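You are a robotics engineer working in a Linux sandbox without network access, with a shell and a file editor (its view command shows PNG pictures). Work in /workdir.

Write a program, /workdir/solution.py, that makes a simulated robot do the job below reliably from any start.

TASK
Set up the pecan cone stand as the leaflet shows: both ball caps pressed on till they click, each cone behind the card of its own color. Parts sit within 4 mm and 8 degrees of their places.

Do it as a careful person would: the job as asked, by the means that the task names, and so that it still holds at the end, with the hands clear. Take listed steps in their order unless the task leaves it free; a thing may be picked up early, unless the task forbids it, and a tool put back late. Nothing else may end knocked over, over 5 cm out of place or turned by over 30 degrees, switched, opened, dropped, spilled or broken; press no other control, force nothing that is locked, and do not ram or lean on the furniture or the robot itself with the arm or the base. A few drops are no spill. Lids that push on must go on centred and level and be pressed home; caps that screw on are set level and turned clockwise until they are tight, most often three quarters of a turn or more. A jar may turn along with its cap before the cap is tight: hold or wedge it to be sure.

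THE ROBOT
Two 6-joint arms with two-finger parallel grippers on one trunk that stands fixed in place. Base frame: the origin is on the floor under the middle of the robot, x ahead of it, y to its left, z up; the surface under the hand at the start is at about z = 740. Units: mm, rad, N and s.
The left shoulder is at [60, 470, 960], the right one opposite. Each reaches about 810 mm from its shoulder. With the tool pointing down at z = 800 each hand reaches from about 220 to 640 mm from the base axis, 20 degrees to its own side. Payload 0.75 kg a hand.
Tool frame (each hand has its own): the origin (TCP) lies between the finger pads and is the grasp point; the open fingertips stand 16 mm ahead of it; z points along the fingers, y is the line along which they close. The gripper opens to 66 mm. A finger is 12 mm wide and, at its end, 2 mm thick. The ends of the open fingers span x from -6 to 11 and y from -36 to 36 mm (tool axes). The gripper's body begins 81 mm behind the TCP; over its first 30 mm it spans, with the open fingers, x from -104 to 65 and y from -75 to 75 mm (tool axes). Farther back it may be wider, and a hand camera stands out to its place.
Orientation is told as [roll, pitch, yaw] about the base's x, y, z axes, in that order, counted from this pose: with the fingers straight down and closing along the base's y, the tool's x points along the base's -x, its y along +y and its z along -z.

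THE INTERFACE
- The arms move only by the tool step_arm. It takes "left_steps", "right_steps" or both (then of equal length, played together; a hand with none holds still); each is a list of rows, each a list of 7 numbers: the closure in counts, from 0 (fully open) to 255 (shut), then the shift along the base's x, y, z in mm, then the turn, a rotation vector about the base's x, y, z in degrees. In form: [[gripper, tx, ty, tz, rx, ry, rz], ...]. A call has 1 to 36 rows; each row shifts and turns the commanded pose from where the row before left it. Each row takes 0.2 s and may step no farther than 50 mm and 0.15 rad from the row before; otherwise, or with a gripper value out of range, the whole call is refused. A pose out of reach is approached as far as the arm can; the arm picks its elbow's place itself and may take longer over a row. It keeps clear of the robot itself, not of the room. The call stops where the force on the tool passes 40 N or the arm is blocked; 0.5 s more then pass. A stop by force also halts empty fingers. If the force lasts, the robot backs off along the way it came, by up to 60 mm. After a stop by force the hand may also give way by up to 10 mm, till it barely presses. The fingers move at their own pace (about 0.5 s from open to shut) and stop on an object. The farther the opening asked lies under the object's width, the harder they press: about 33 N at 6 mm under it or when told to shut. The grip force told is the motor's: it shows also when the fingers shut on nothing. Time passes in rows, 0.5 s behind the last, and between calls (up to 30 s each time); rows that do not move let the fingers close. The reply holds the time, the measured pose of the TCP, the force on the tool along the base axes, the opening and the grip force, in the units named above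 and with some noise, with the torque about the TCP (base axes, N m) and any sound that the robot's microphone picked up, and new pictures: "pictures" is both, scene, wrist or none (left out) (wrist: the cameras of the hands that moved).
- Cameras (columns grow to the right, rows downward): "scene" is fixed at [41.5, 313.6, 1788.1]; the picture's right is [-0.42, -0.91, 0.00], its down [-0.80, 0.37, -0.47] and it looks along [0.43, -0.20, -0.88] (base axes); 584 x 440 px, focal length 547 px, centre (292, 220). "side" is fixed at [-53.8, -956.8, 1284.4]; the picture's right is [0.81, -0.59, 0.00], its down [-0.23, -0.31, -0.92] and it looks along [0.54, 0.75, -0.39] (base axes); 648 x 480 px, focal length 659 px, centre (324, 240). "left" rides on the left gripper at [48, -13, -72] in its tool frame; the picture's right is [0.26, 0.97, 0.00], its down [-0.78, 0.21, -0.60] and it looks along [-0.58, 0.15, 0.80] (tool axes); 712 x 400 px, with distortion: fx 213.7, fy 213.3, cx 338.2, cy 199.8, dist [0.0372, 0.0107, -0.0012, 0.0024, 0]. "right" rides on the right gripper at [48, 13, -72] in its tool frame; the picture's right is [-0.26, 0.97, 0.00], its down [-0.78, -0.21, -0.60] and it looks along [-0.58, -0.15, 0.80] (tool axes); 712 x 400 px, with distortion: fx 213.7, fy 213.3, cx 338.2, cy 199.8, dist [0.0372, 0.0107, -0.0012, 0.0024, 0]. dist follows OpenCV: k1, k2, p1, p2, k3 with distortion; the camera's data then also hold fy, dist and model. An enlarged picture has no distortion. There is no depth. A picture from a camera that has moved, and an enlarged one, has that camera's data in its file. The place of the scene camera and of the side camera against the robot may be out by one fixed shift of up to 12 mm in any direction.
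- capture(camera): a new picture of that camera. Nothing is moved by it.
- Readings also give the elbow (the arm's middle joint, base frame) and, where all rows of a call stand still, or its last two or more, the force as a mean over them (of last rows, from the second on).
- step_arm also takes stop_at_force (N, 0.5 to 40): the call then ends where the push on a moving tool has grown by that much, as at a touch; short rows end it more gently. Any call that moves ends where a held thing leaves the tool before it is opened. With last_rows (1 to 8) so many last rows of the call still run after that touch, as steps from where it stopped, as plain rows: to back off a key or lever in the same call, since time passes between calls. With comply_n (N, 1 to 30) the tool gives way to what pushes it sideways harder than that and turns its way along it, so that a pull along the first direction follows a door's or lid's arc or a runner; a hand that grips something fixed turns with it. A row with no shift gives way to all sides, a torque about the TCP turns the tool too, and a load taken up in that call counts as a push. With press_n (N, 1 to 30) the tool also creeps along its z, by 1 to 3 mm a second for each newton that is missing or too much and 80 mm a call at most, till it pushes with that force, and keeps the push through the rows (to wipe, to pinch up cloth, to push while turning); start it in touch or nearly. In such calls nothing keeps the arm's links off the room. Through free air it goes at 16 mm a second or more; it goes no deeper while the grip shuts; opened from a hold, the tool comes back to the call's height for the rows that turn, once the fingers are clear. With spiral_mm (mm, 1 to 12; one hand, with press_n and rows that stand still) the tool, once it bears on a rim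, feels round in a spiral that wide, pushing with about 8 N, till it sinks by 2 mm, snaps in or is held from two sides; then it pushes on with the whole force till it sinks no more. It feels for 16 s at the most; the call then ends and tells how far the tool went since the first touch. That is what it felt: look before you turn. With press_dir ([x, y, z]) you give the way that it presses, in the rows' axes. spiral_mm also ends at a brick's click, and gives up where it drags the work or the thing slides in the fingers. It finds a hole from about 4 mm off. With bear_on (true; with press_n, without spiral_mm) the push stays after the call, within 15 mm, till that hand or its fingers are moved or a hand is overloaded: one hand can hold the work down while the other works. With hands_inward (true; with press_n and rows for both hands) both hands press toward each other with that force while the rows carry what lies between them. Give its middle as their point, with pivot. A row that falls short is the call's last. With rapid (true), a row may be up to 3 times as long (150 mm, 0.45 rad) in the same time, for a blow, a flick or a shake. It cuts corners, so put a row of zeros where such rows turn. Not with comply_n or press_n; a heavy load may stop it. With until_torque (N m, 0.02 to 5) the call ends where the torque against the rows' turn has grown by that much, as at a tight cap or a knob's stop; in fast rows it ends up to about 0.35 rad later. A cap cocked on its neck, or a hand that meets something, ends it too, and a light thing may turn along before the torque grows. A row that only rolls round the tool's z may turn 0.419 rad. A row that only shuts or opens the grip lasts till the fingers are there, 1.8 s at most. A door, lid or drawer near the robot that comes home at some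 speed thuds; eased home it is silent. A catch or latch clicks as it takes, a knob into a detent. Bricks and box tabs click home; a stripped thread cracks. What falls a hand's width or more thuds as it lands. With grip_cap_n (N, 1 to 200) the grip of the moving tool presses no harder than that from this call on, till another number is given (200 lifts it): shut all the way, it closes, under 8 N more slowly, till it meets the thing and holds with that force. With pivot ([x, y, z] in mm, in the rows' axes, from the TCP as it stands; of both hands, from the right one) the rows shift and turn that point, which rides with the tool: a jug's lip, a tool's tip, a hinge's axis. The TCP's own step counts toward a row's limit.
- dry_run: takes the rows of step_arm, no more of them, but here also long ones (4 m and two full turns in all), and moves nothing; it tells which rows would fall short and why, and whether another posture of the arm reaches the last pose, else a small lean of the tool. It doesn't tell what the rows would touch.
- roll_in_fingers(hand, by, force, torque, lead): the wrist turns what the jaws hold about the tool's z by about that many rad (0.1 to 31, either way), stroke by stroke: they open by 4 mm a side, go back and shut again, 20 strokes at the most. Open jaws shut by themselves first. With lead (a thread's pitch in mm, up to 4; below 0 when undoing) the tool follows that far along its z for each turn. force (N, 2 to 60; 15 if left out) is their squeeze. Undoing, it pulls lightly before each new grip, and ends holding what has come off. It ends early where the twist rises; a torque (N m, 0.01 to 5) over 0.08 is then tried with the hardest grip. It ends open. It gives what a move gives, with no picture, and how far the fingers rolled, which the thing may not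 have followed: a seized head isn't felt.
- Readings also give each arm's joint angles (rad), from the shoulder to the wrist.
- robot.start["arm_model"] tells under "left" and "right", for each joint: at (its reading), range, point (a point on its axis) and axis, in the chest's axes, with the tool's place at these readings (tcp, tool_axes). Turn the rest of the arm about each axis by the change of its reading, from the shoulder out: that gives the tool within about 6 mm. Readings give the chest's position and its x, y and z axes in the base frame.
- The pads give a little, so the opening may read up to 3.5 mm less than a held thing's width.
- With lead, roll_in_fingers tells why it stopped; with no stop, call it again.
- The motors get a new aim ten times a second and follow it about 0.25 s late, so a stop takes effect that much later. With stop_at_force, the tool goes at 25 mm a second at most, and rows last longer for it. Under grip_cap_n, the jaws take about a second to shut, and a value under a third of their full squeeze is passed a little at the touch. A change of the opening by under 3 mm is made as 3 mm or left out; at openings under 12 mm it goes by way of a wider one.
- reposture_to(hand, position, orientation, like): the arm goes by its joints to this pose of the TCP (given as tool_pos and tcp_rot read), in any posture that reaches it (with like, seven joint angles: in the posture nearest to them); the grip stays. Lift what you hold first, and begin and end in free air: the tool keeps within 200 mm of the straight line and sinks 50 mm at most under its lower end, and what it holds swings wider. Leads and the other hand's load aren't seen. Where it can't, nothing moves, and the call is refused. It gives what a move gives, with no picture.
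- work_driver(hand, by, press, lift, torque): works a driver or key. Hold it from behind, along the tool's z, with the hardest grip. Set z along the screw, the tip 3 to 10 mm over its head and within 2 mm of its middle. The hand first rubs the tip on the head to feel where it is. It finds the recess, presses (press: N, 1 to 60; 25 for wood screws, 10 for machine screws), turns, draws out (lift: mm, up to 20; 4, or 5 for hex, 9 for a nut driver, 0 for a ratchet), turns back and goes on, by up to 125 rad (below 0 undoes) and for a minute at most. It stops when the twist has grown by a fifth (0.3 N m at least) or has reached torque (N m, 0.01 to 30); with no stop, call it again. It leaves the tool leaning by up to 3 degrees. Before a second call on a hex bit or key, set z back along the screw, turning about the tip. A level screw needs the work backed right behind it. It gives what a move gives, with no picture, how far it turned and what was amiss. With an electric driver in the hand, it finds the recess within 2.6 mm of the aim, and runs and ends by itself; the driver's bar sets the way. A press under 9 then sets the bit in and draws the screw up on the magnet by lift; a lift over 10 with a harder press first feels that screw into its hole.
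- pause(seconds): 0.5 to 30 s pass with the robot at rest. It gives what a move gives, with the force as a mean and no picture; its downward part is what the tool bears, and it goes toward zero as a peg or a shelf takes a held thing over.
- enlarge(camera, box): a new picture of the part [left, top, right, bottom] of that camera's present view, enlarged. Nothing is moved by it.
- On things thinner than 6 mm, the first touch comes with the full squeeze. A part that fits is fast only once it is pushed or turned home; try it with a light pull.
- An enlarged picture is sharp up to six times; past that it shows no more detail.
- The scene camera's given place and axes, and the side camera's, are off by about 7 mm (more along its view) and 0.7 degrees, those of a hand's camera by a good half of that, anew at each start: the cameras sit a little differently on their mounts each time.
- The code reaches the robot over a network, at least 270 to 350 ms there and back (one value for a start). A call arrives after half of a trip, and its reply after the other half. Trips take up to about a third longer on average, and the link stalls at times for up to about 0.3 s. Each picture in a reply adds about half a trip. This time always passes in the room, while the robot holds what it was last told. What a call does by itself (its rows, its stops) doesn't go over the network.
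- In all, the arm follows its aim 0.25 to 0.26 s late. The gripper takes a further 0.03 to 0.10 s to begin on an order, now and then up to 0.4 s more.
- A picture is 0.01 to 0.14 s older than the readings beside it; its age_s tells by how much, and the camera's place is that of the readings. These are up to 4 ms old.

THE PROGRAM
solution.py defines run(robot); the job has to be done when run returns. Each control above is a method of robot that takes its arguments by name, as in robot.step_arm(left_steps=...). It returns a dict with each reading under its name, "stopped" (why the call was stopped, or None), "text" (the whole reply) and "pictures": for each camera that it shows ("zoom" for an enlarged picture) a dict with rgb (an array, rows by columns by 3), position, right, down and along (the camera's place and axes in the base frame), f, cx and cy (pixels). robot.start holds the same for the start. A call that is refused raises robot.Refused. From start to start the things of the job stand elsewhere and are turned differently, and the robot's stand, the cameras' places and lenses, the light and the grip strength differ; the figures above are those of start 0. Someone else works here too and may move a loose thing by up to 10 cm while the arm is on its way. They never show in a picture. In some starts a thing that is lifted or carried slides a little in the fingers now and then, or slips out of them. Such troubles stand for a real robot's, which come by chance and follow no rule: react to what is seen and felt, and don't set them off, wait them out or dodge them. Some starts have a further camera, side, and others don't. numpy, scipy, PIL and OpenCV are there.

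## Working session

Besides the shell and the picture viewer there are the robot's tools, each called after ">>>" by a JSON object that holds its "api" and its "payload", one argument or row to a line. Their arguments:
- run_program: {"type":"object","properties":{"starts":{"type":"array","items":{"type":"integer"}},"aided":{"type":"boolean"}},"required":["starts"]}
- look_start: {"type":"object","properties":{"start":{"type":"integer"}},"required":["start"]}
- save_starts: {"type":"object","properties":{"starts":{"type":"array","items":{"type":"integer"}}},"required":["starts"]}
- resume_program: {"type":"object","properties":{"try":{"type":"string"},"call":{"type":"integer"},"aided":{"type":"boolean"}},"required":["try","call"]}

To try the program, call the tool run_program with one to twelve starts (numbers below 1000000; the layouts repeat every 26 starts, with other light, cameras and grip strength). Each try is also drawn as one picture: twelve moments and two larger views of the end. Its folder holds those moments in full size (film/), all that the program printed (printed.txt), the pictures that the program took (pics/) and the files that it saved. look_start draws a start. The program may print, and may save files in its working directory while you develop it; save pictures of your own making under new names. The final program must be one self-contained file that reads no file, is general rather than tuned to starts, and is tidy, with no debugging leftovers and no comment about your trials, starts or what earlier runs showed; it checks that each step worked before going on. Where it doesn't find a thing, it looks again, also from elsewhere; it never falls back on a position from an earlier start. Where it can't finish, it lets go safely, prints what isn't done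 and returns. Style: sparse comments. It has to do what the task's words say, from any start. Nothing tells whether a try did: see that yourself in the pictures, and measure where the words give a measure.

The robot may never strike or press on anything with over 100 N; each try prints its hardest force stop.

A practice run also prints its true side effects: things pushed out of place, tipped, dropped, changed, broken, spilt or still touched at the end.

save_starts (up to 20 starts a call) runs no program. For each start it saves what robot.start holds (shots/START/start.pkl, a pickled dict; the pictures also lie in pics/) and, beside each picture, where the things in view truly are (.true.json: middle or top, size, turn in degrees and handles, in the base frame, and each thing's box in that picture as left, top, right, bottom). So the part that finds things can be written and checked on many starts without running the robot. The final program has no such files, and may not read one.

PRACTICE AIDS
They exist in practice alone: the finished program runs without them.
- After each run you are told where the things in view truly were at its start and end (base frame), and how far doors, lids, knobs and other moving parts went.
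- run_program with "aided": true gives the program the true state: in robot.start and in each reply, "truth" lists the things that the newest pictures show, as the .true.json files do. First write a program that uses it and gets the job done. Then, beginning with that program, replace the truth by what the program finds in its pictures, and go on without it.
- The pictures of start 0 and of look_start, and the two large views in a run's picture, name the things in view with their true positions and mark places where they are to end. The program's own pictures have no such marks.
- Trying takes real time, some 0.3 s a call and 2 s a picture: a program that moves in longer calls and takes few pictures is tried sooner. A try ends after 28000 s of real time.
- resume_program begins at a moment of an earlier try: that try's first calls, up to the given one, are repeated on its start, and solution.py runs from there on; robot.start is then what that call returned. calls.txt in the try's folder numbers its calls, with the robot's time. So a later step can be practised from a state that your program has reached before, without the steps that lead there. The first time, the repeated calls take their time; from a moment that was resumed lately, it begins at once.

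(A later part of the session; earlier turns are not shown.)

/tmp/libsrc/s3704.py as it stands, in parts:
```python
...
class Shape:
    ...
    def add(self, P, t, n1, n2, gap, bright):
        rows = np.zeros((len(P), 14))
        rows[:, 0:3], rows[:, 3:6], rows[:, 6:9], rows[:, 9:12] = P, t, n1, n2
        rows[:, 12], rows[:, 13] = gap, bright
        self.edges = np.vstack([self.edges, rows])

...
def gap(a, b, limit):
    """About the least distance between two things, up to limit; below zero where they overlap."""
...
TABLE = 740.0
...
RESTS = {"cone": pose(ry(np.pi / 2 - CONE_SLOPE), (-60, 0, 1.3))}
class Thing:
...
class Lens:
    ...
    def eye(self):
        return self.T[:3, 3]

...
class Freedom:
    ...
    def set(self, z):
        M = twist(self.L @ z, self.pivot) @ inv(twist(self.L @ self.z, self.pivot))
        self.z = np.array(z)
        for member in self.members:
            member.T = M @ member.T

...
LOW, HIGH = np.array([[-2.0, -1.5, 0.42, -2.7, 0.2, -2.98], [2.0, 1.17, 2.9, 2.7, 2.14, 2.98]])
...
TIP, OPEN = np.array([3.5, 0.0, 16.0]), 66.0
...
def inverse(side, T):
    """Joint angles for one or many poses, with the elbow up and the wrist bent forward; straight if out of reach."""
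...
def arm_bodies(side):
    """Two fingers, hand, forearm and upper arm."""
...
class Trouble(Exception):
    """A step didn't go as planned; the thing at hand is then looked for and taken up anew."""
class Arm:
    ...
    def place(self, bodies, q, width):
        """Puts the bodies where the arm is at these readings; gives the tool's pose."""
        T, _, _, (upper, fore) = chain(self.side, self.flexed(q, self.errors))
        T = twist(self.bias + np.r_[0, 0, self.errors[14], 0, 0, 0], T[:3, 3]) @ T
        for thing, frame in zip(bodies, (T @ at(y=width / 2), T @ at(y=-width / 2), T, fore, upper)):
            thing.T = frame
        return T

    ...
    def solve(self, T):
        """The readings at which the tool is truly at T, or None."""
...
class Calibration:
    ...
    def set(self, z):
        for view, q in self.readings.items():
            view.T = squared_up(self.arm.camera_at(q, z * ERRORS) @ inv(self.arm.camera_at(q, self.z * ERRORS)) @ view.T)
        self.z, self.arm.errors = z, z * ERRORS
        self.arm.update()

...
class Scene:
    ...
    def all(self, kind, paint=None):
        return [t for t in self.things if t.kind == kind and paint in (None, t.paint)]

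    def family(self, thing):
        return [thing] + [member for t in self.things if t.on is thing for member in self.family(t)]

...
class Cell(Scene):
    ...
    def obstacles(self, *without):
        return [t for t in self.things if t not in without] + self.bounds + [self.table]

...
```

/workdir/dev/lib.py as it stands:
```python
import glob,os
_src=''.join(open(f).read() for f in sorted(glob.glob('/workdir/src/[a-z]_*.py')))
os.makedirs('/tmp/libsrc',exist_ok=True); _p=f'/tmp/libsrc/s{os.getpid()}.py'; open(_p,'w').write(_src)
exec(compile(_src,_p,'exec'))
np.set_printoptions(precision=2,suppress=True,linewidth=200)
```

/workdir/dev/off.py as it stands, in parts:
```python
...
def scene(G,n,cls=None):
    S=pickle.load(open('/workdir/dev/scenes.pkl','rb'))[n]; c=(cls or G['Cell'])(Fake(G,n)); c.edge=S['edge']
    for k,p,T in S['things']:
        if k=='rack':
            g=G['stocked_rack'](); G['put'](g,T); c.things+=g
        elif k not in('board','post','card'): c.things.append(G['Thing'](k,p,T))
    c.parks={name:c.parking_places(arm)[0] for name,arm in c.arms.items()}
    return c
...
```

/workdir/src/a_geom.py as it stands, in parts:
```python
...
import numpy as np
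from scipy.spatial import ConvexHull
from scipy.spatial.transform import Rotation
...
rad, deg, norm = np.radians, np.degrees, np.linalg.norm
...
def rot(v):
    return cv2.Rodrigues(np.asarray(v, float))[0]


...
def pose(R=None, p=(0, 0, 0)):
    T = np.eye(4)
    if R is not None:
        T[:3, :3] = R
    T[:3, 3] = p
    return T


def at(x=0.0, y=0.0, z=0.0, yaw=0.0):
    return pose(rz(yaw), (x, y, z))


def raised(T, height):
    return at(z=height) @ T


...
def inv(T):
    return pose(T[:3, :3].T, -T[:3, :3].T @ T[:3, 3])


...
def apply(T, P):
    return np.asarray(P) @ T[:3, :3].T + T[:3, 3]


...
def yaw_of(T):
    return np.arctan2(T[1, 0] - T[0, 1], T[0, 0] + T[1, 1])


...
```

View /tmp/a.png

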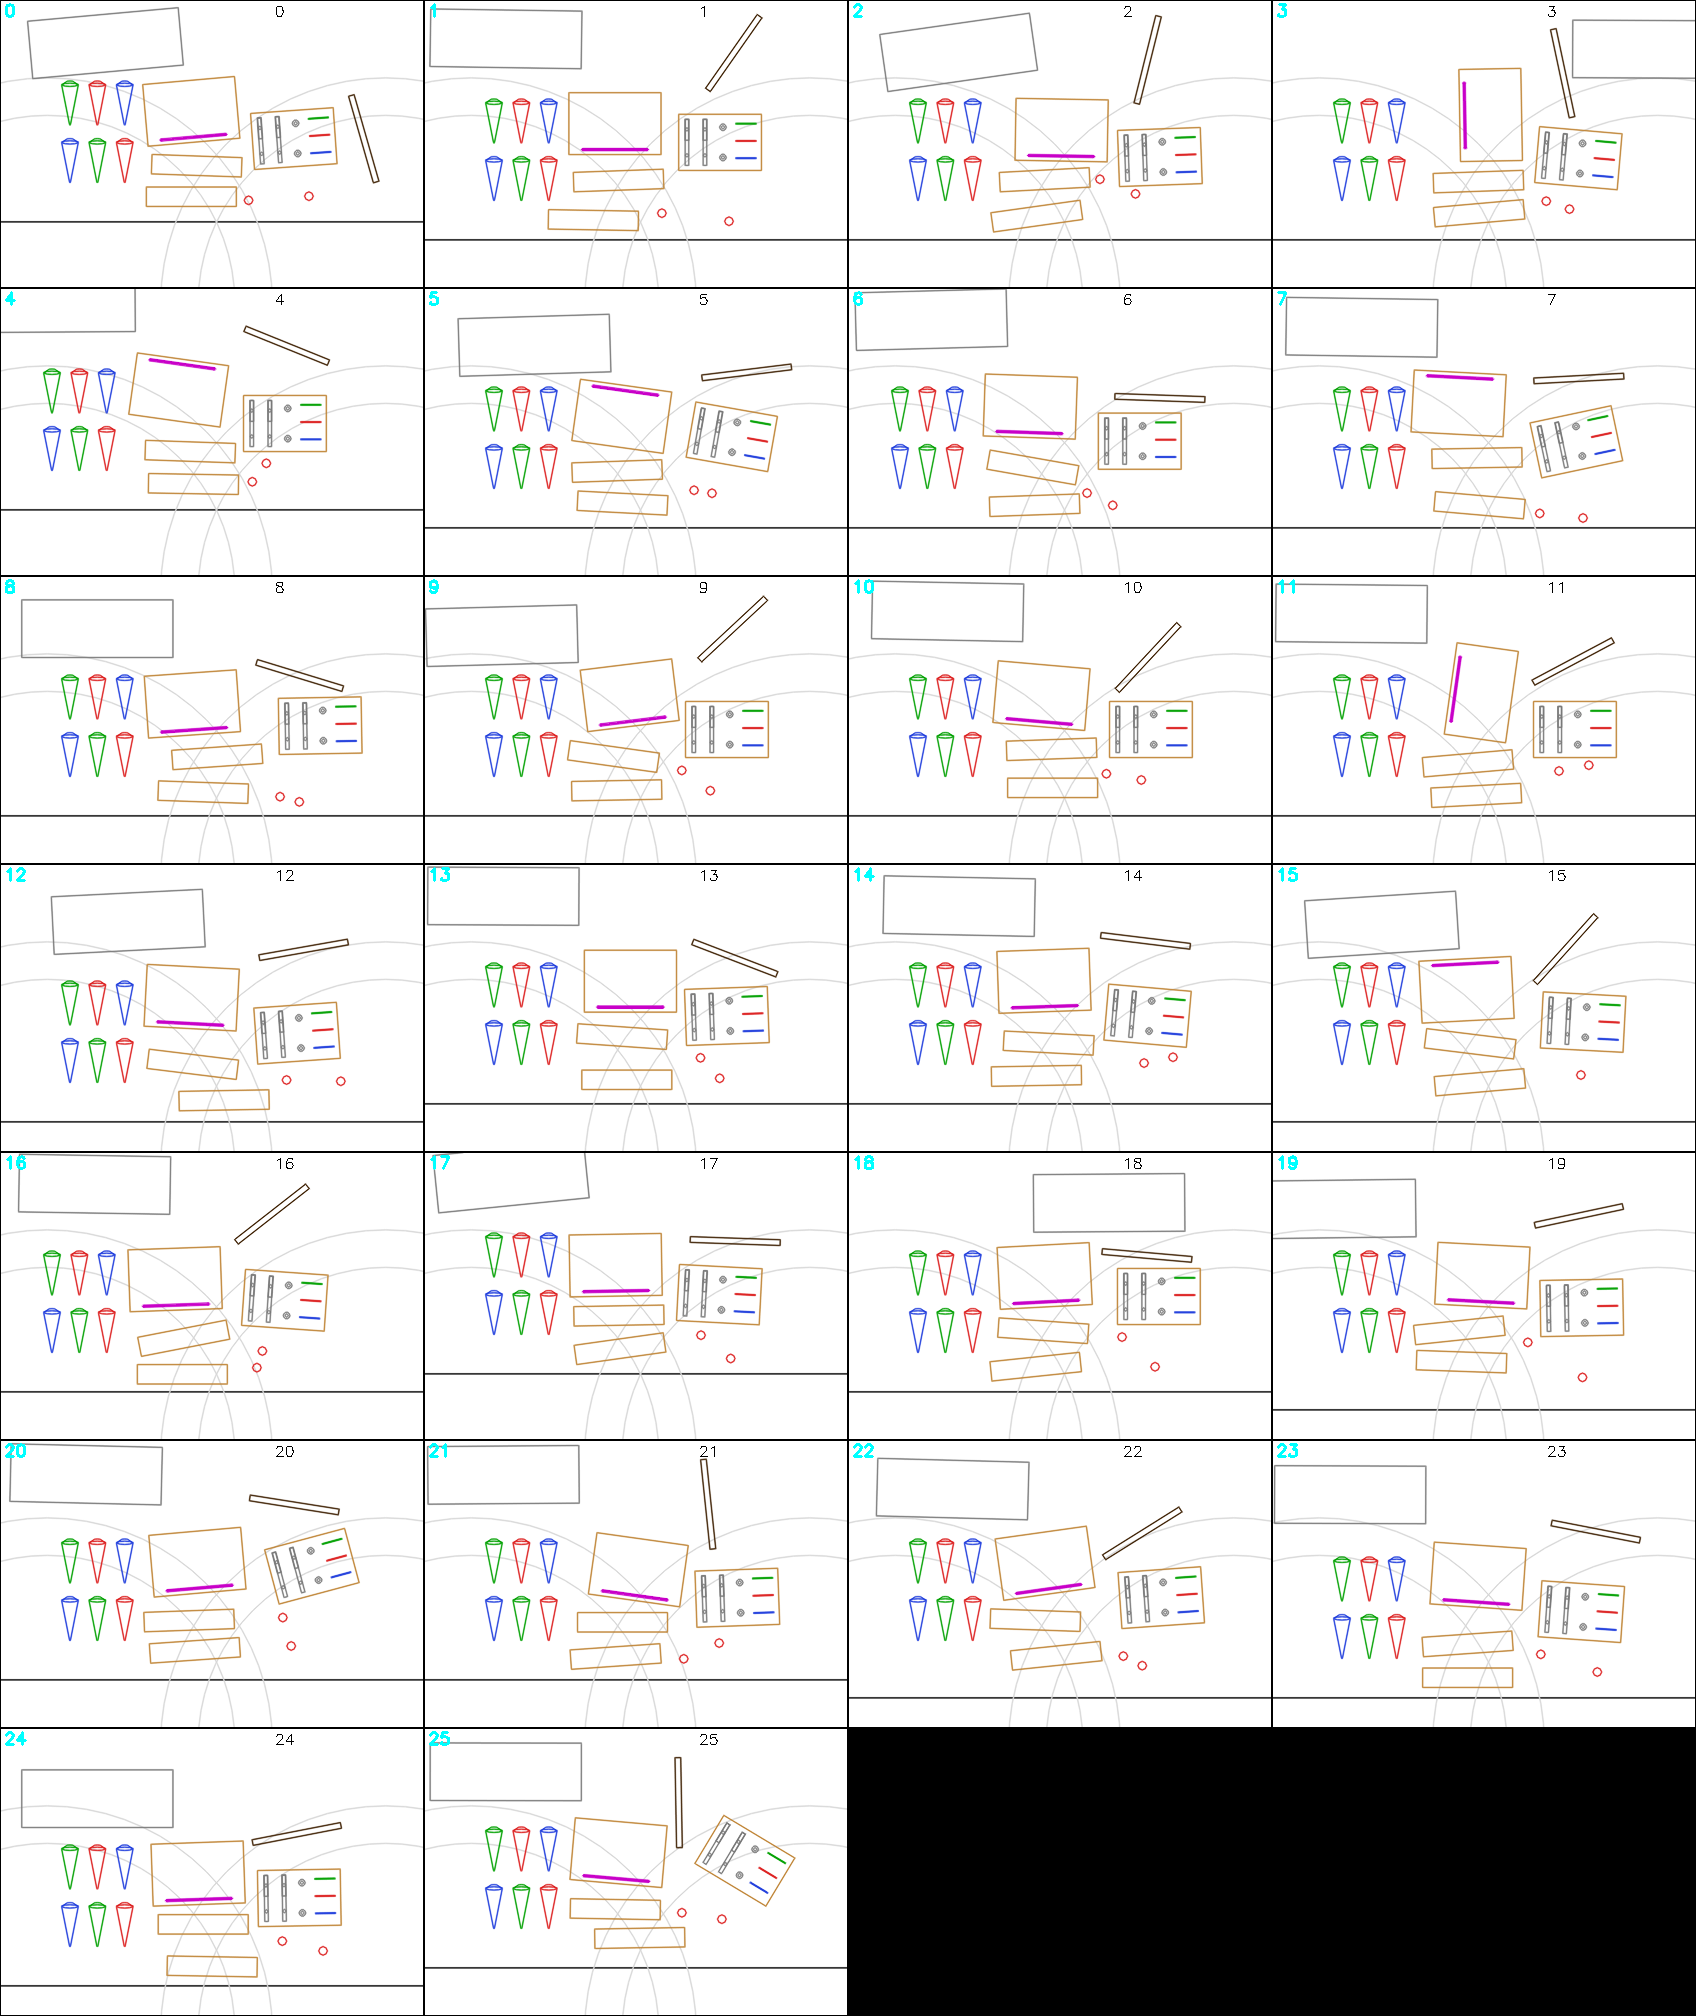

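```bash
cd /workdir
cat > src/h_plan.py <<'E'


# ---------------------------------------------------------------- holds

def pinch(point, closing, approach):
    R = np.column_stack([np.cross(closing, approach), closing, approach])
    return pose(R, point - R @ TIP)


class Grips:
    """The ways to hold a kind of thing, as tool poses in its frame; turns leave the thing looking the same."""

    def __init__(self, kind, closing, width, opening, rise, points, leans, turns=1, past=0.0, force=200):
        self.closing, self.width, self.opening, self.rise, self.force = closing, width, opening, rise, force
        self.turns = np.array([at(yaw=2 * np.pi * k / turns) for k in range(turns)])
        hand, thing = arm_bodies(1)[2], Thing(kind, T=np.eye(4))
        poses, costs = [], []
        for point, cost in points:
            for lean in rad(leans):
                approach = rot(closing * lean) @ -Z
                lift = 5 * abs(np.sin(lean)) * (point[2] < 5)
                for sense in (1, -1):
                    hand.T = pinch(np.array(point) + past * approach + lift * Z, sense * closing, approach)
                    if gap(hand, thing, 10) > 6:
                        poses.append(hand.T)
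                        costs.append(cost + 0.6 * lean ** 2)
        self.poses, self.costs = np.array(poses), np.array(costs)


def both_ways(most, step):
    return np.arange(-most, most + 1, step)


LIFTS = {
    "board": Grips("board", X, 10, 22, 50, [((0, 5, 66), 0), ((0, 25, 88), 0.3), ((0, -20, 66), 0.3)], both_ways(50, 10)),
    "shelf": Grips("shelf", Y, 54, 66, 30, [((0, 0, 2.5), 0)], both_ways(40, 10), turns=2),
    "cap": Grips("cap", Y, 23.6, 36, 35, [((0, 0, 10.9), 0)], range(0, 51, 10), turns=24, past=4),
    "cone": Grips("cone", Y, 41, 58, 40, [((0, 0, 95), 0)], range(20, 111, 10), turns=24, past=5, force=12),
    "post": Grips("post", Y, 18, 32, 40, [((0, 0, 60), 0)], range(0, 91, 10), turns=24, past=5),
    "sign": Grips("sign", Y, 16, 34, 35, [((x, 0, 26), abs(x) / 40) for x in (-50, -25, 0, 25, 50)], both_ways(60, 15)),
    "card": Grips("card", Y, 2, 14, 25, [((0, 0, 34), 0)], both_ways(30, 10))}
LIFTS["sign"].turns = LIFTS["shelf"].turns
SLIDES = {
    "base": Grips("base", X, 10.4, 17.5, 35, [((u, v, 9), abs(v) / 200) for u in (-122.8, 122.8) for v in (-36, 0, 62)],
                  both_ways(45, 15)),
    "sign": Grips("sign", Y, 16, 40, 35, [((x, 0, 24), abs(x) / 200) for x in (-112, -70, 70, 112)], both_ways(60, 15))}


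def strain(arm, T):
    """How near to their limits tool poses bring the joints; infinite beyond them."""
    q = inverse(arm.side, T) - arm.errors[:6]
    spare = np.minimum(q - LOW, HIGH - q)
    return np.where(spare.min(-1) > 0.04, 6 * (np.maximum(0.4 - spare, 0) ** 2).sum(-1), np.inf)


class Stances:
    """What it costs an arm to hold a thing at each of many poses, by grip and turn; room is checked on demand."""

    def __init__(self, cell, arm, thing, poses, grips, rise, extra=0.0):
        self.cell, self.arm, self.thing, self.poses, self.grips, self.rise = cell, arm, thing, np.array(poses), grips, rise
        self.holds = grips.turns[None] @ grips.poses[:, None]
        tools = self.poses[0] @ self.holds
        fit = (abs(tools[..., 2, 1]) < 0.3) & (tools[..., 2, 2] < 0.2)
        crooked = 6 * tools[fit][:, 2, 1] ** 2
        tools = self.poses[:, None] @ self.holds[fit]
        self.cost = np.full((len(poses),) + fit.shape, np.inf)
        self.cost[:, fit] = (strain(arm, tools) + strain(arm, raised(tools, rise + 8))) / 2 + crooked
        self.cost += np.reshape(extra, (-1, 1, 1)) + grips.costs[:, None] / 2
        self.best, self.checked = self.cost.min(2), set()

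    def hold(self, p, g):
        return self.holds[g, self.cost[p, g].argmin()]

    def confirm(self, p, g):
        """Whether the best turn for this pose and grip is known to have room; else its cost is put right."""
        key = p, g, self.cost[p, g].argmin()
        if key in self.checked:
            return True
        self.checked.add(key)
        self.cost[key] += self.cell.crowding(self.arm, self.thing, self.poses[p] @ self.holds[key[1:]], self.grips, self.rise)
        self.best[p, g] = self.cost[p, g].min()
        return False


def resting(x, y, yaw, level=TABLE):
    """Many poses on a level."""
    T = np.zeros(np.shape(x) + (4, 4)) + at(z=level)
    T[..., 0, 0], T[..., 0, 1], T[..., 0, 3] = np.cos(yaw), -np.sin(yaw), x
    T[..., 1, 0], T[..., 1, 1], T[..., 1, 3] = np.sin(yaw), np.cos(yaw), y
    return T


def footprint(thing, poses):
    """For many poses of a thing, points that cover what it takes up of the table."""
    P = np.vstack(thing.shape.corners)
    outline = P[ConvexHull(apply(poses[0], P)[:, :2]).vertices]
    rim = np.vstack([np.linspace(a, b, int(norm(b - a) / 14) + 1, endpoint=False)
                     for a, b in zip(outline, np.roll(outline, 1, 0))])
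    P = np.vstack([rim[::k] * share + outline.mean(0) * (1 - share) for k, share in ((1, 1), (2, 0.7), (3, 0.4), (9, 0.1))])
    return P @ poses[:, :2, :3].transpose(0, 2, 1) + poses[:, None, :2, 3]


def floor_room(prints, things):
    """The least distance on the table between each footprint and the things."""
    free = np.ones((600, 400), np.uint8)
    cells = lambda P: np.round((P + [0, 900]) / 3).astype(np.int32)
    for thing in things:
        for corners in thing.shape.corners:
            cv2.fillConvexPoly(free, cv2.convexHull(cells(apply(thing.T, corners)[:, :2])), 0)
    cell = np.clip(cells(prints), 0, [399, 599])
    return 3 * np.minimum(cv2.distanceTransform(free, cv2.DIST_L2, 5), 99)[cell[..., 1], cell[..., 0]].min(-1)


# ---------------------------------------------------------------- plans

class Planner(Cell):
    """Works out which arm takes a thing how, and where it goes next."""

    def crowding(self, arm, thing, tool, grips, rise):
        """What the lack of room for the open hand costs, at a tool pose and above it."""
        others, room = self.obstacles(thing)[:-1], 12.0
        for height in (0, rise / 2, rise):
            q = arm.solve(raised(tool, height))
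            if q is None:
                return np.inf
            room = self.room(arm, q, grips.opening, others, room)
            if room < 0 or min(gap(part, self.table, 10) - part.margin for part in arm.ghosts[2:]) < 0:
                return np.inf
        return (1 - room / 12) ** 2

    def stances(self, thing, poses, rise=0.0, extra=0.0):
        grips = LIFTS[thing.kind]
        return [Stances(self, arm, thing, poses, grips, max(rise, grips.rise), extra) for arm in self.arms.values()]

    def direct(self, starts, ends):
        """The cheapest carry by one arm: cost, arm, hold, and the pose of the thing at its end."""
        for _ in range(3000):
            costs = np.array([a.best[0] + b.best for a, b in zip(starts, ends)])
            k, p, g = np.unravel_index(costs.argmin(), costs.shape)
            if costs[k, p, g] == np.inf:
                break
            if starts[k].confirm(0, g) and ends[k].confirm(p, g):
                return costs[k, p, g], starts[k].arm, starts[k].hold(0, g), ends[k].poses[p]
        return np.inf, None, None, None

    def by_table(self, starts, stops, ends):
        """The cheapest carry to a stop from which another carry leads to the end; given like a direct one."""
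        for _ in range(3000):
            first, second = (np.hstack([a.best[0] + b.best for a, b in zip(some, stops)]) for some in (starts, ends))
            costs = first.min(1) + second.min(1)
            p = costs.argmin()
            if costs[p] == np.inf:
                break
            (k, g), (j, h) = (divmod(leg[p].argmin(), leg.shape[1] // 2) for leg in (first, second))
            if starts[k].confirm(0, g) and ends[j].confirm(0, h) and stops[k].confirm(p, g) and stops[j].confirm(p, h):
                return costs[p], starts[k].arm, starts[k].hold(0, g), stops[k].poses[p]
        return np.inf, None, None, None

    def by_hand(self, thing, starts, ends):
        """The cheapest way from hand to hand: cost, giver, its hold, the pose of the thing, and the taker's hold."""
        x, y, z, yaw = np.mgrid[290:400:50, -140:61:100, 1010:1071:60, 0:360:30].reshape(4, -1)
        poses = resting(x, y, rad(yaw))
        poses[:, 2, 3] = z
        grips = copy(LIFTS[thing.kind])
        grips.turns = grips.turns[:1]
        air = [Stances(self, arm, thing, poses, grips, 10) for arm in self.arms.values()]
        costs = np.array([(starts[k].best[0] + air[k].best)[:, :, None] + (ends[1 - k].best[0] + air[1 - k].best)[:, None]
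                          for k in (0, 1)])
        tips = apply(grips.poses[0], TIP) if False else grips.poses[:, :3, :3] @ TIP + grips.poses[:, :3, 3]
        costs[..., norm(tips[:, None] - tips, axis=2) < 40] = np.inf
        for _ in range(1500):
            k, p, g, h = np.unravel_index(costs.argmin(), costs.shape)
            if costs[k, p, g, h] == np.inf:
                break
            for some, index, part in ((starts[k], g, costs[k, :, g]), (ends[1 - k], h, costs[k, :, :, h])):
                before = some.best[0, index]
                if not some.confirm(0, index):
                    part += some.best[0, index] - before
                    break
            else:
                giver, taker = air[k].arm, air[1 - k].arm
                q, other = giver.solve(poses[p] @ grips.poses[g]), taker.solve(poses[p] @ grips.poses[h])
                if q is not None and other is not None:
                    giver.place(giver.ghosts, q, grips.opening)
                    if min(gap(a, b, 15) for a in giver.ghosts[:3] for b in self.hand_at(taker, other, grips.opening)) < 15:
                        costs[:, :, g, h] = np.inf
                    elif min(self.room(taker, other, grips.opening, giver.ghosts + self.obstacles(thing), 5),
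                             self.room(giver, q, grips.opening, self.obstacles(thing), 5, (thing.shape, inv(grips.poses[g])))) >= 5:
                        return costs[k, p, g, h], giver, starts[k].hold(0, g), poses[p], (grips.poses[g], grips.poses[h])
                costs[k, p, g, h] = np.inf
        return np.inf, None, None, None, None

    def hand_at(self, arm, q, width):
        arm.place(arm.ghosts, q, width)
        return arm.ghosts[:3]

    def stops(self, thing, keep_clear=()):
        """Stances for laying a thing down on a free spot, or a shelf on the other one."""
        x, y, yaw = np.mgrid[int(self.edge):660:18, -520:521:26, 0:thing.period:15].reshape(3, -1)
        poses = resting(x, y, rad(yaw)) @ RESTS.get(thing.kind, np.eye(4))
        prints = footprint(thing, poses)
        room = floor_room(prints, self.obstacles(*self.family(thing))[:-1] + list(keep_clear))
        extra = np.where(room > 14, (np.maximum(45 - room, 0) / 30) ** 2, np.inf)
        extra += np.where(prints[..., 0].min(1) > self.edge + 6, 0, np.inf)
        extra += norm(poses[:, :2, 3] - thing.T[:2, 3], axis=1) / 1500
        for other in self.all("shelf") * (thing.kind == "shelf"):
            top = raised(other.T, 10)[None]
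            if other is not thing and self.family(other) == [other] and other.on is None \
                    and floor_room(footprint(thing, top), keep_clear)[0] > 8:
                poses, extra = np.vstack([poses, top]), np.r_[extra, 0.5]
        pick = np.argsort(extra)[:min(np.isfinite(extra).sum(), 2500)]
        if not len(pick):
            raise Trouble(f"there is no room to lay the {thing} down")
        return self.stances(thing, poses[pick], extra=extra[pick])

    def way_over_table(self, thing, worth, movable=()):
        """Poses through which a thing can be slid to where worth, a cost of poses, is least."""
        here = np.r_[thing.T[:2, 3], yaw_of(thing.T)]
        steps = np.mgrid[-24:5, -16:17, 0:36]
        nodes = steps.reshape(3, -1).T * [15, 15, rad(10)] + here
        poses = resting(*nodes.T)
        start = np.flatnonzero(~steps.any(0).ravel())[0]
        prints = footprint(thing, poses)
        room = floor_room(prints, self.obstacles(thing, *movable)[:-1])
        toll = 1 + (np.maximum(28 - room, 0) / 8) ** 2
        for other in movable:
            toll += {"shelf": 0.3, "cap": 1.0}.get(other.kind, 4.0) * (floor_room(prints, [other]) < 14)
        free = np.flatnonzero((room >= min(9, room[start] - 1)) & (nodes[:, 0] >= min(self.edge + 60, here[0])))
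        tools = poses[free, None] @ SLIDES[thing.kind].poses
        holdable = np.zeros((len(nodes), 2 * tools.shape[1]), bool)
        holdable[free] = np.hstack([np.isfinite(strain(arm, tools)) for arm in self.arms.values()])
        links = []
        for step in np.delete(np.mgrid[-1:2, -1:2, -1:2].reshape(3, -1).T, 13, 0):
            ahead = np.ravel_multi_index((np.array(np.unravel_index(free, steps.shape[1:])).T + step).T, steps.shape[1:],
                                         mode=("clip", "clip", "wrap"))
            ok = (holdable[free] & holdable[ahead]).any(1) & (ahead != free)
            links.append(np.c_[free, ahead, 0.02 * norm(step) * (toll[free] + toll[ahead]) / 2][ok])
        a, b, length = np.vstack(links).T
        graph = csr_array((length, (a.astype(np.int32), b.astype(np.int32))), shape=(len(nodes),) * 2)
        costs, before = dijkstra(graph, indices=start, return_predecessors=True)
        reached = np.isfinite(costs)
        costs[reached] += worth(poses[reached], prints[reached]) + 0.15 * toll[reached]
        way = [costs.argmin()]
        if costs[way[0]] == np.inf:
            return None
        while way[0] != start:
            way.insert(0, before[way[0]])
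        return poses[way]
E
sed -i 's/^from scipy.spatial import ConvexHull/from scipy.sparse import csr_array\nfrom scipy.sparse.csgraph import dijkstra\nfrom scipy.spatial import ConvexHull/' src/a_geom.py
python3 -c "import scipy,numpy,cv2;print(scipy.__version__,numpy.__version__,cv2.__version__)"
cat > /tmp/site.py <<'E'
import sys,time; sys.path.insert(0,'dev')
t0=time.time()
from lib import *; from off import *
print('load',time.time()-t0,{k:len(g.poses) for k,g in LIFTS.items()})
c=scene(globals(),1,Planner)
seq=[('board',None,at(u,14,6),12) for u in (-112,112)]+[('shelf',None,at(0,-22,88),28),('shelf',None,at(0,50,116),28)]+[('cap',None,at(u,-22,98),18) for u in (-112,112)]
seq+=[('cone',None,at(u,50,53),80) for u in (68,0,-68)]+[('post',None,at(u,50,126),18) for u in (-112,112)]+[('sign',None,at(0,50,197),20)]+[('cone',None,at(u,-22,25),80) for u in (68,0,-68)]
def site(x,y,yaw):
    base=Thing('base',T=at(x,y,TABLE,rad(yaw))); c.things=[base]; out=[]
    for k,p,seat,rise in seq:
        t=Thing(k,p,base.T@seat); E=c.stances(t,[t.T],rise); row=[]
        for e in E:
            if k=='cone': e.cost[:,LIFTS[k].costs<.6*rad(35)**2]=np.inf; e.best=e.cost.min(2)
            while True:
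                g=e.best[0].argmin()
                if e.best[0,g]==np.inf or e.confirm(0,g): break
            row.append('   -  ' if e.best[0,g]==np.inf else '%.1f/%-2d'%(e.best[0,g],round(deg(np.arccos(-LIFTS[k].poses[g][2,2])))))
        out.append(row); c.things.append(t)
    print((x,y,yaw)); print('  L',*[r[0] for r in out]); print('  R',*[r[1] for r in out],flush=True)
print('   ',*['%-6s'%s[0] for s in seq])
for s in [(380,70,-45),(350,70,-45),(410,70,-45),(380,100,-45),(380,40,-45),(380,70,-60),(380,70,-75),(380,70,-90),(340,60,-90),(380,70,-30),(380,70,135)]: site(*s)
print(time.time()-t0)
E
python3 /tmp/site.py
```

```text
1.16.1 2.3.5 4.12.0
load 0.9133727550506592 {'board': 61, 'shelf': 18, 'cap': 12, 'cone': 20, 'post': 20, 'sign': 62, 'card': 14}
    board  board  shelf  shelf  cap    cap    cone   cone   cone   post   post   sign   cone   cone   cone  
(380, 70, -45)
  L    -      -      -      -      -      -      -      -      -      -      -      -      -      -      -  
  R    -      -      -      -      -      -      -      -      -      -      -      -      -      -      -  
(350, 70, -45)
  L    -      -      -      -      -      -      -      -      -      -      -      -      -      -      -  
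  R    -      -      -      -      -      -      -      -      -      -      -      -      -      -      -  
(410, 70, -45)
  L    -      -      -      -      -      -      -      -      -      -      -      -      -      -      -  
  R    -      -      -      -      -      -      -      -      -      -      -      -      -      -      -  
(380, 100, -45)
  L    -      -      -      -      -      -      -      -      -      -      -      -      -      -      -  
  R    -      -      -      -      -      -      -      -      -      -      -      -      -      -      -  
(380, 40, -45)
  L    -      -      -      -      -      -      -      -      -      -      -      -      -      -      -  
  R    -      -      -      -      -      -      -      -      -      -      -      -      -      -      -  
(380, 70, -60)
  L    -      -      -      -      -      -      -      -      -      -      -      -      -      -      -  
  R    -      -      -      -      -      -      -      -      -      -      -      -      -      -      -  
(380, 70, -75)
  L    -      -      -      -      -      -      -      -      -      -      -      -      -      -      -  
  R    -      -      -      -      -      -      -      -      -      -      -      -      -      -      -  
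(380, 70, -90)
  L    -      -      -      -      -      -      -      -      -      -      -      -      -      -      -  
  R    -      -      -      -      -      -      -      -      -      -      -      -      -      -      -  
(340, 60, -90)
  L    -      -      -      -      -      -      -      -      -      -      -      -      -      -      -  
  R    -      -      -      -      -      -      -      -      -      -      -      -      -      -      -  
(380, 70, -30)
  L    -      -      -      -      -      -      -      -      -      -      -      -      -      -      -  
  R    -      -      -      -      -      -      -      -      -      -      -      -      -      -      -  
(380, 70, 135)
  L    -      -      -      -      -      -      -      -      -      -      -      -      -      -      -  
  R    -      -      -      -      -      -      -      -      -      -      -      -      -      -      -  
81.57507562637329
```

```bash
cd /workdir; sed -i 's/min(gap(part, self.table, 10) - part.margin for part in arm.ghosts\[2:\]) < 0/any(gap(part, self.table, 20) < part.margin for part in arm.ghosts[2:4])/' src/h_plan.py; python3 /tmp/site.py
```

```text
load 0.8843708038330078 {'board': 61, 'shelf': 18, 'cap': 12, 'cone': 20, 'post': 20, 'sign': 62, 'card': 14}
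    board  board  shelf  shelf  cap    cap    cone   cone   cone   post   post   sign   cone   cone   cone  
(380, 70, -45)
  L 0.0/0     -   0.0/0  0.0/0  0.3/0  0.5/20 0.1/40 0.1/40 0.1/40 0.0/0  0.1/30 0.0/0  0.1/40 0.1/40 0.2/40
  R 0.3/40 0.1/30 0.7/40    -   0.5/30 0.4/10 0.2/40 0.4/50 0.6/60 0.3/50 0.1/40    -   0.1/40 0.2/40 0.6/40
(350, 70, -45)
  L 0.0/0     -   0.0/0  0.0/0  0.3/0  0.4/20 0.1/40 0.1/40 0.1/40 0.0/0  0.0/20 0.0/0  0.1/40 0.1/40 0.2/40
  R 0.3/30 0.0/20 0.2/30    -   0.5/30 0.3/0  0.1/40 0.3/50 0.5/50 0.2/50 0.1/30    -   0.1/40 0.2/40 0.6/40
(410, 70, -45)
  L 0.0/0     -   0.0/0  0.0/0  0.3/0  0.5/30 0.1/40 0.1/40 0.1/40 0.0/0  0.1/30 0.0/15 0.1/40 0.1/40 0.2/40
  R 0.3/40 0.1/30    -      -   0.6/30 0.4/20 0.2/40 0.5/60 0.6/60 0.3/50 0.2/40    -   0.2/40 0.2/40 0.6/40
(380, 100, -45)
  L 0.0/0     -   0.0/0  0.0/0  0.3/0  0.4/20 0.1/40 0.1/40 0.1/40 0.0/0  0.0/20 0.0/0  0.1/40 0.1/40 0.2/40
  R 0.5/40 0.1/30    -      -   0.6/40 0.4/20 0.3/40 0.8/60 1.1/50 0.5/60 0.2/40    -   0.2/40 0.2/50 0.9/40
(380, 40, -45)
  L 0.0/0     -   0.0/0  0.0/0  0.3/0  0.5/30 0.1/40 0.1/40 0.1/40 0.0/0  0.1/30 0.0/15 0.2/40 0.1/40 0.2/40
  R 0.1/30 0.0/20 0.1/20    -   0.4/20 0.3/0  0.1/40 0.2/50 0.4/50 0.2/40 0.1/30    -   0.1/40 0.1/40 0.2/40
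(380, 70, -60)
  L 0.0/0     -   0.0/0  0.0/0  0.3/0  0.4/20 0.1/40 0.1/40 0.1/40 0.0/0  0.1/30 0.0/15 0.1/40 0.1/40 0.2/40
  R 0.6/50 0.0/20 0.2/30    -   0.7/40 0.3/0  0.1/40 0.7/50 1.1/60 0.4/60 0.1/30    -   0.2/40 0.3/50 0.9/40
(380, 70, -75)
  L 0.0/0  0.8/40 0.0/0  0.0/0  0.3/0  0.4/20 0.1/40 0.1/40 0.1/40 0.0/0  0.1/30 0.0/15 0.2/40 0.2/50 0.4/40
  R    -   0.0/10 0.1/20 0.5/40 0.7/40 0.3/0  0.1/40 0.8/40    -   0.6/60 0.0/20 0.7/45 0.3/40 0.7/40 0.9/40
(380, 70, -90)
  L 0.0/0  0.2/30 0.0/0  0.0/0  0.3/0  0.4/10 0.1/40 0.1/40 0.1/40 0.0/0  0.1/30 0.0/15 0.4/40 0.3/60 0.4/50
  R    -   0.0/0  0.1/20 0.2/40 1.0/50 0.3/0  0.1/40 0.2/40    -   0.7/60 0.0/10 0.2/45 0.4/40 0.9/40 1.0/40
(340, 60, -90)
  L 0.0/0  0.1/30 0.0/0  0.0/0  0.3/0  0.3/10 0.1/40 0.1/40 0.1/40 0.0/0  0.1/30 0.0/15 0.3/40 0.3/60 0.4/50
  R    -   0.0/0  0.0/20 0.1/20 0.7/40 0.3/0  0.1/40 0.2/40 0.7/40 0.3/50 0.0/0  0.1/30 0.4/40 0.8/40 1.0/40
(380, 70, -30)
  L 0.0/0  1.0/40 0.0/0  0.0/0  0.3/0  0.5/20 0.1/40 0.1/40 0.1/40 0.0/0  0.0/20 0.0/0  0.2/40 0.1/40 0.2/40
  R 0.1/30 0.1/30    -      -   0.4/20 0.4/20 0.2/40 0.2/50 0.3/50 0.2/40 0.2/40    -   0.1/40 0.1/40 0.2/40
(380, 70, 135)
  L    -   0.0/0  0.0/0  0.0/0  0.4/20 0.3/0  0.1/40 0.5/40 0.7/40 0.1/30 0.0/0  0.0/15 0.2/40 0.6/40 0.9/40
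  R 0.0/20 0.1/30    -   0.1/20 0.5/20 1.1/30 0.1/40 0.1/40 0.1/40 0.0/10 0.1/30 0.3/45    -      -      -  
39.06650495529175
```

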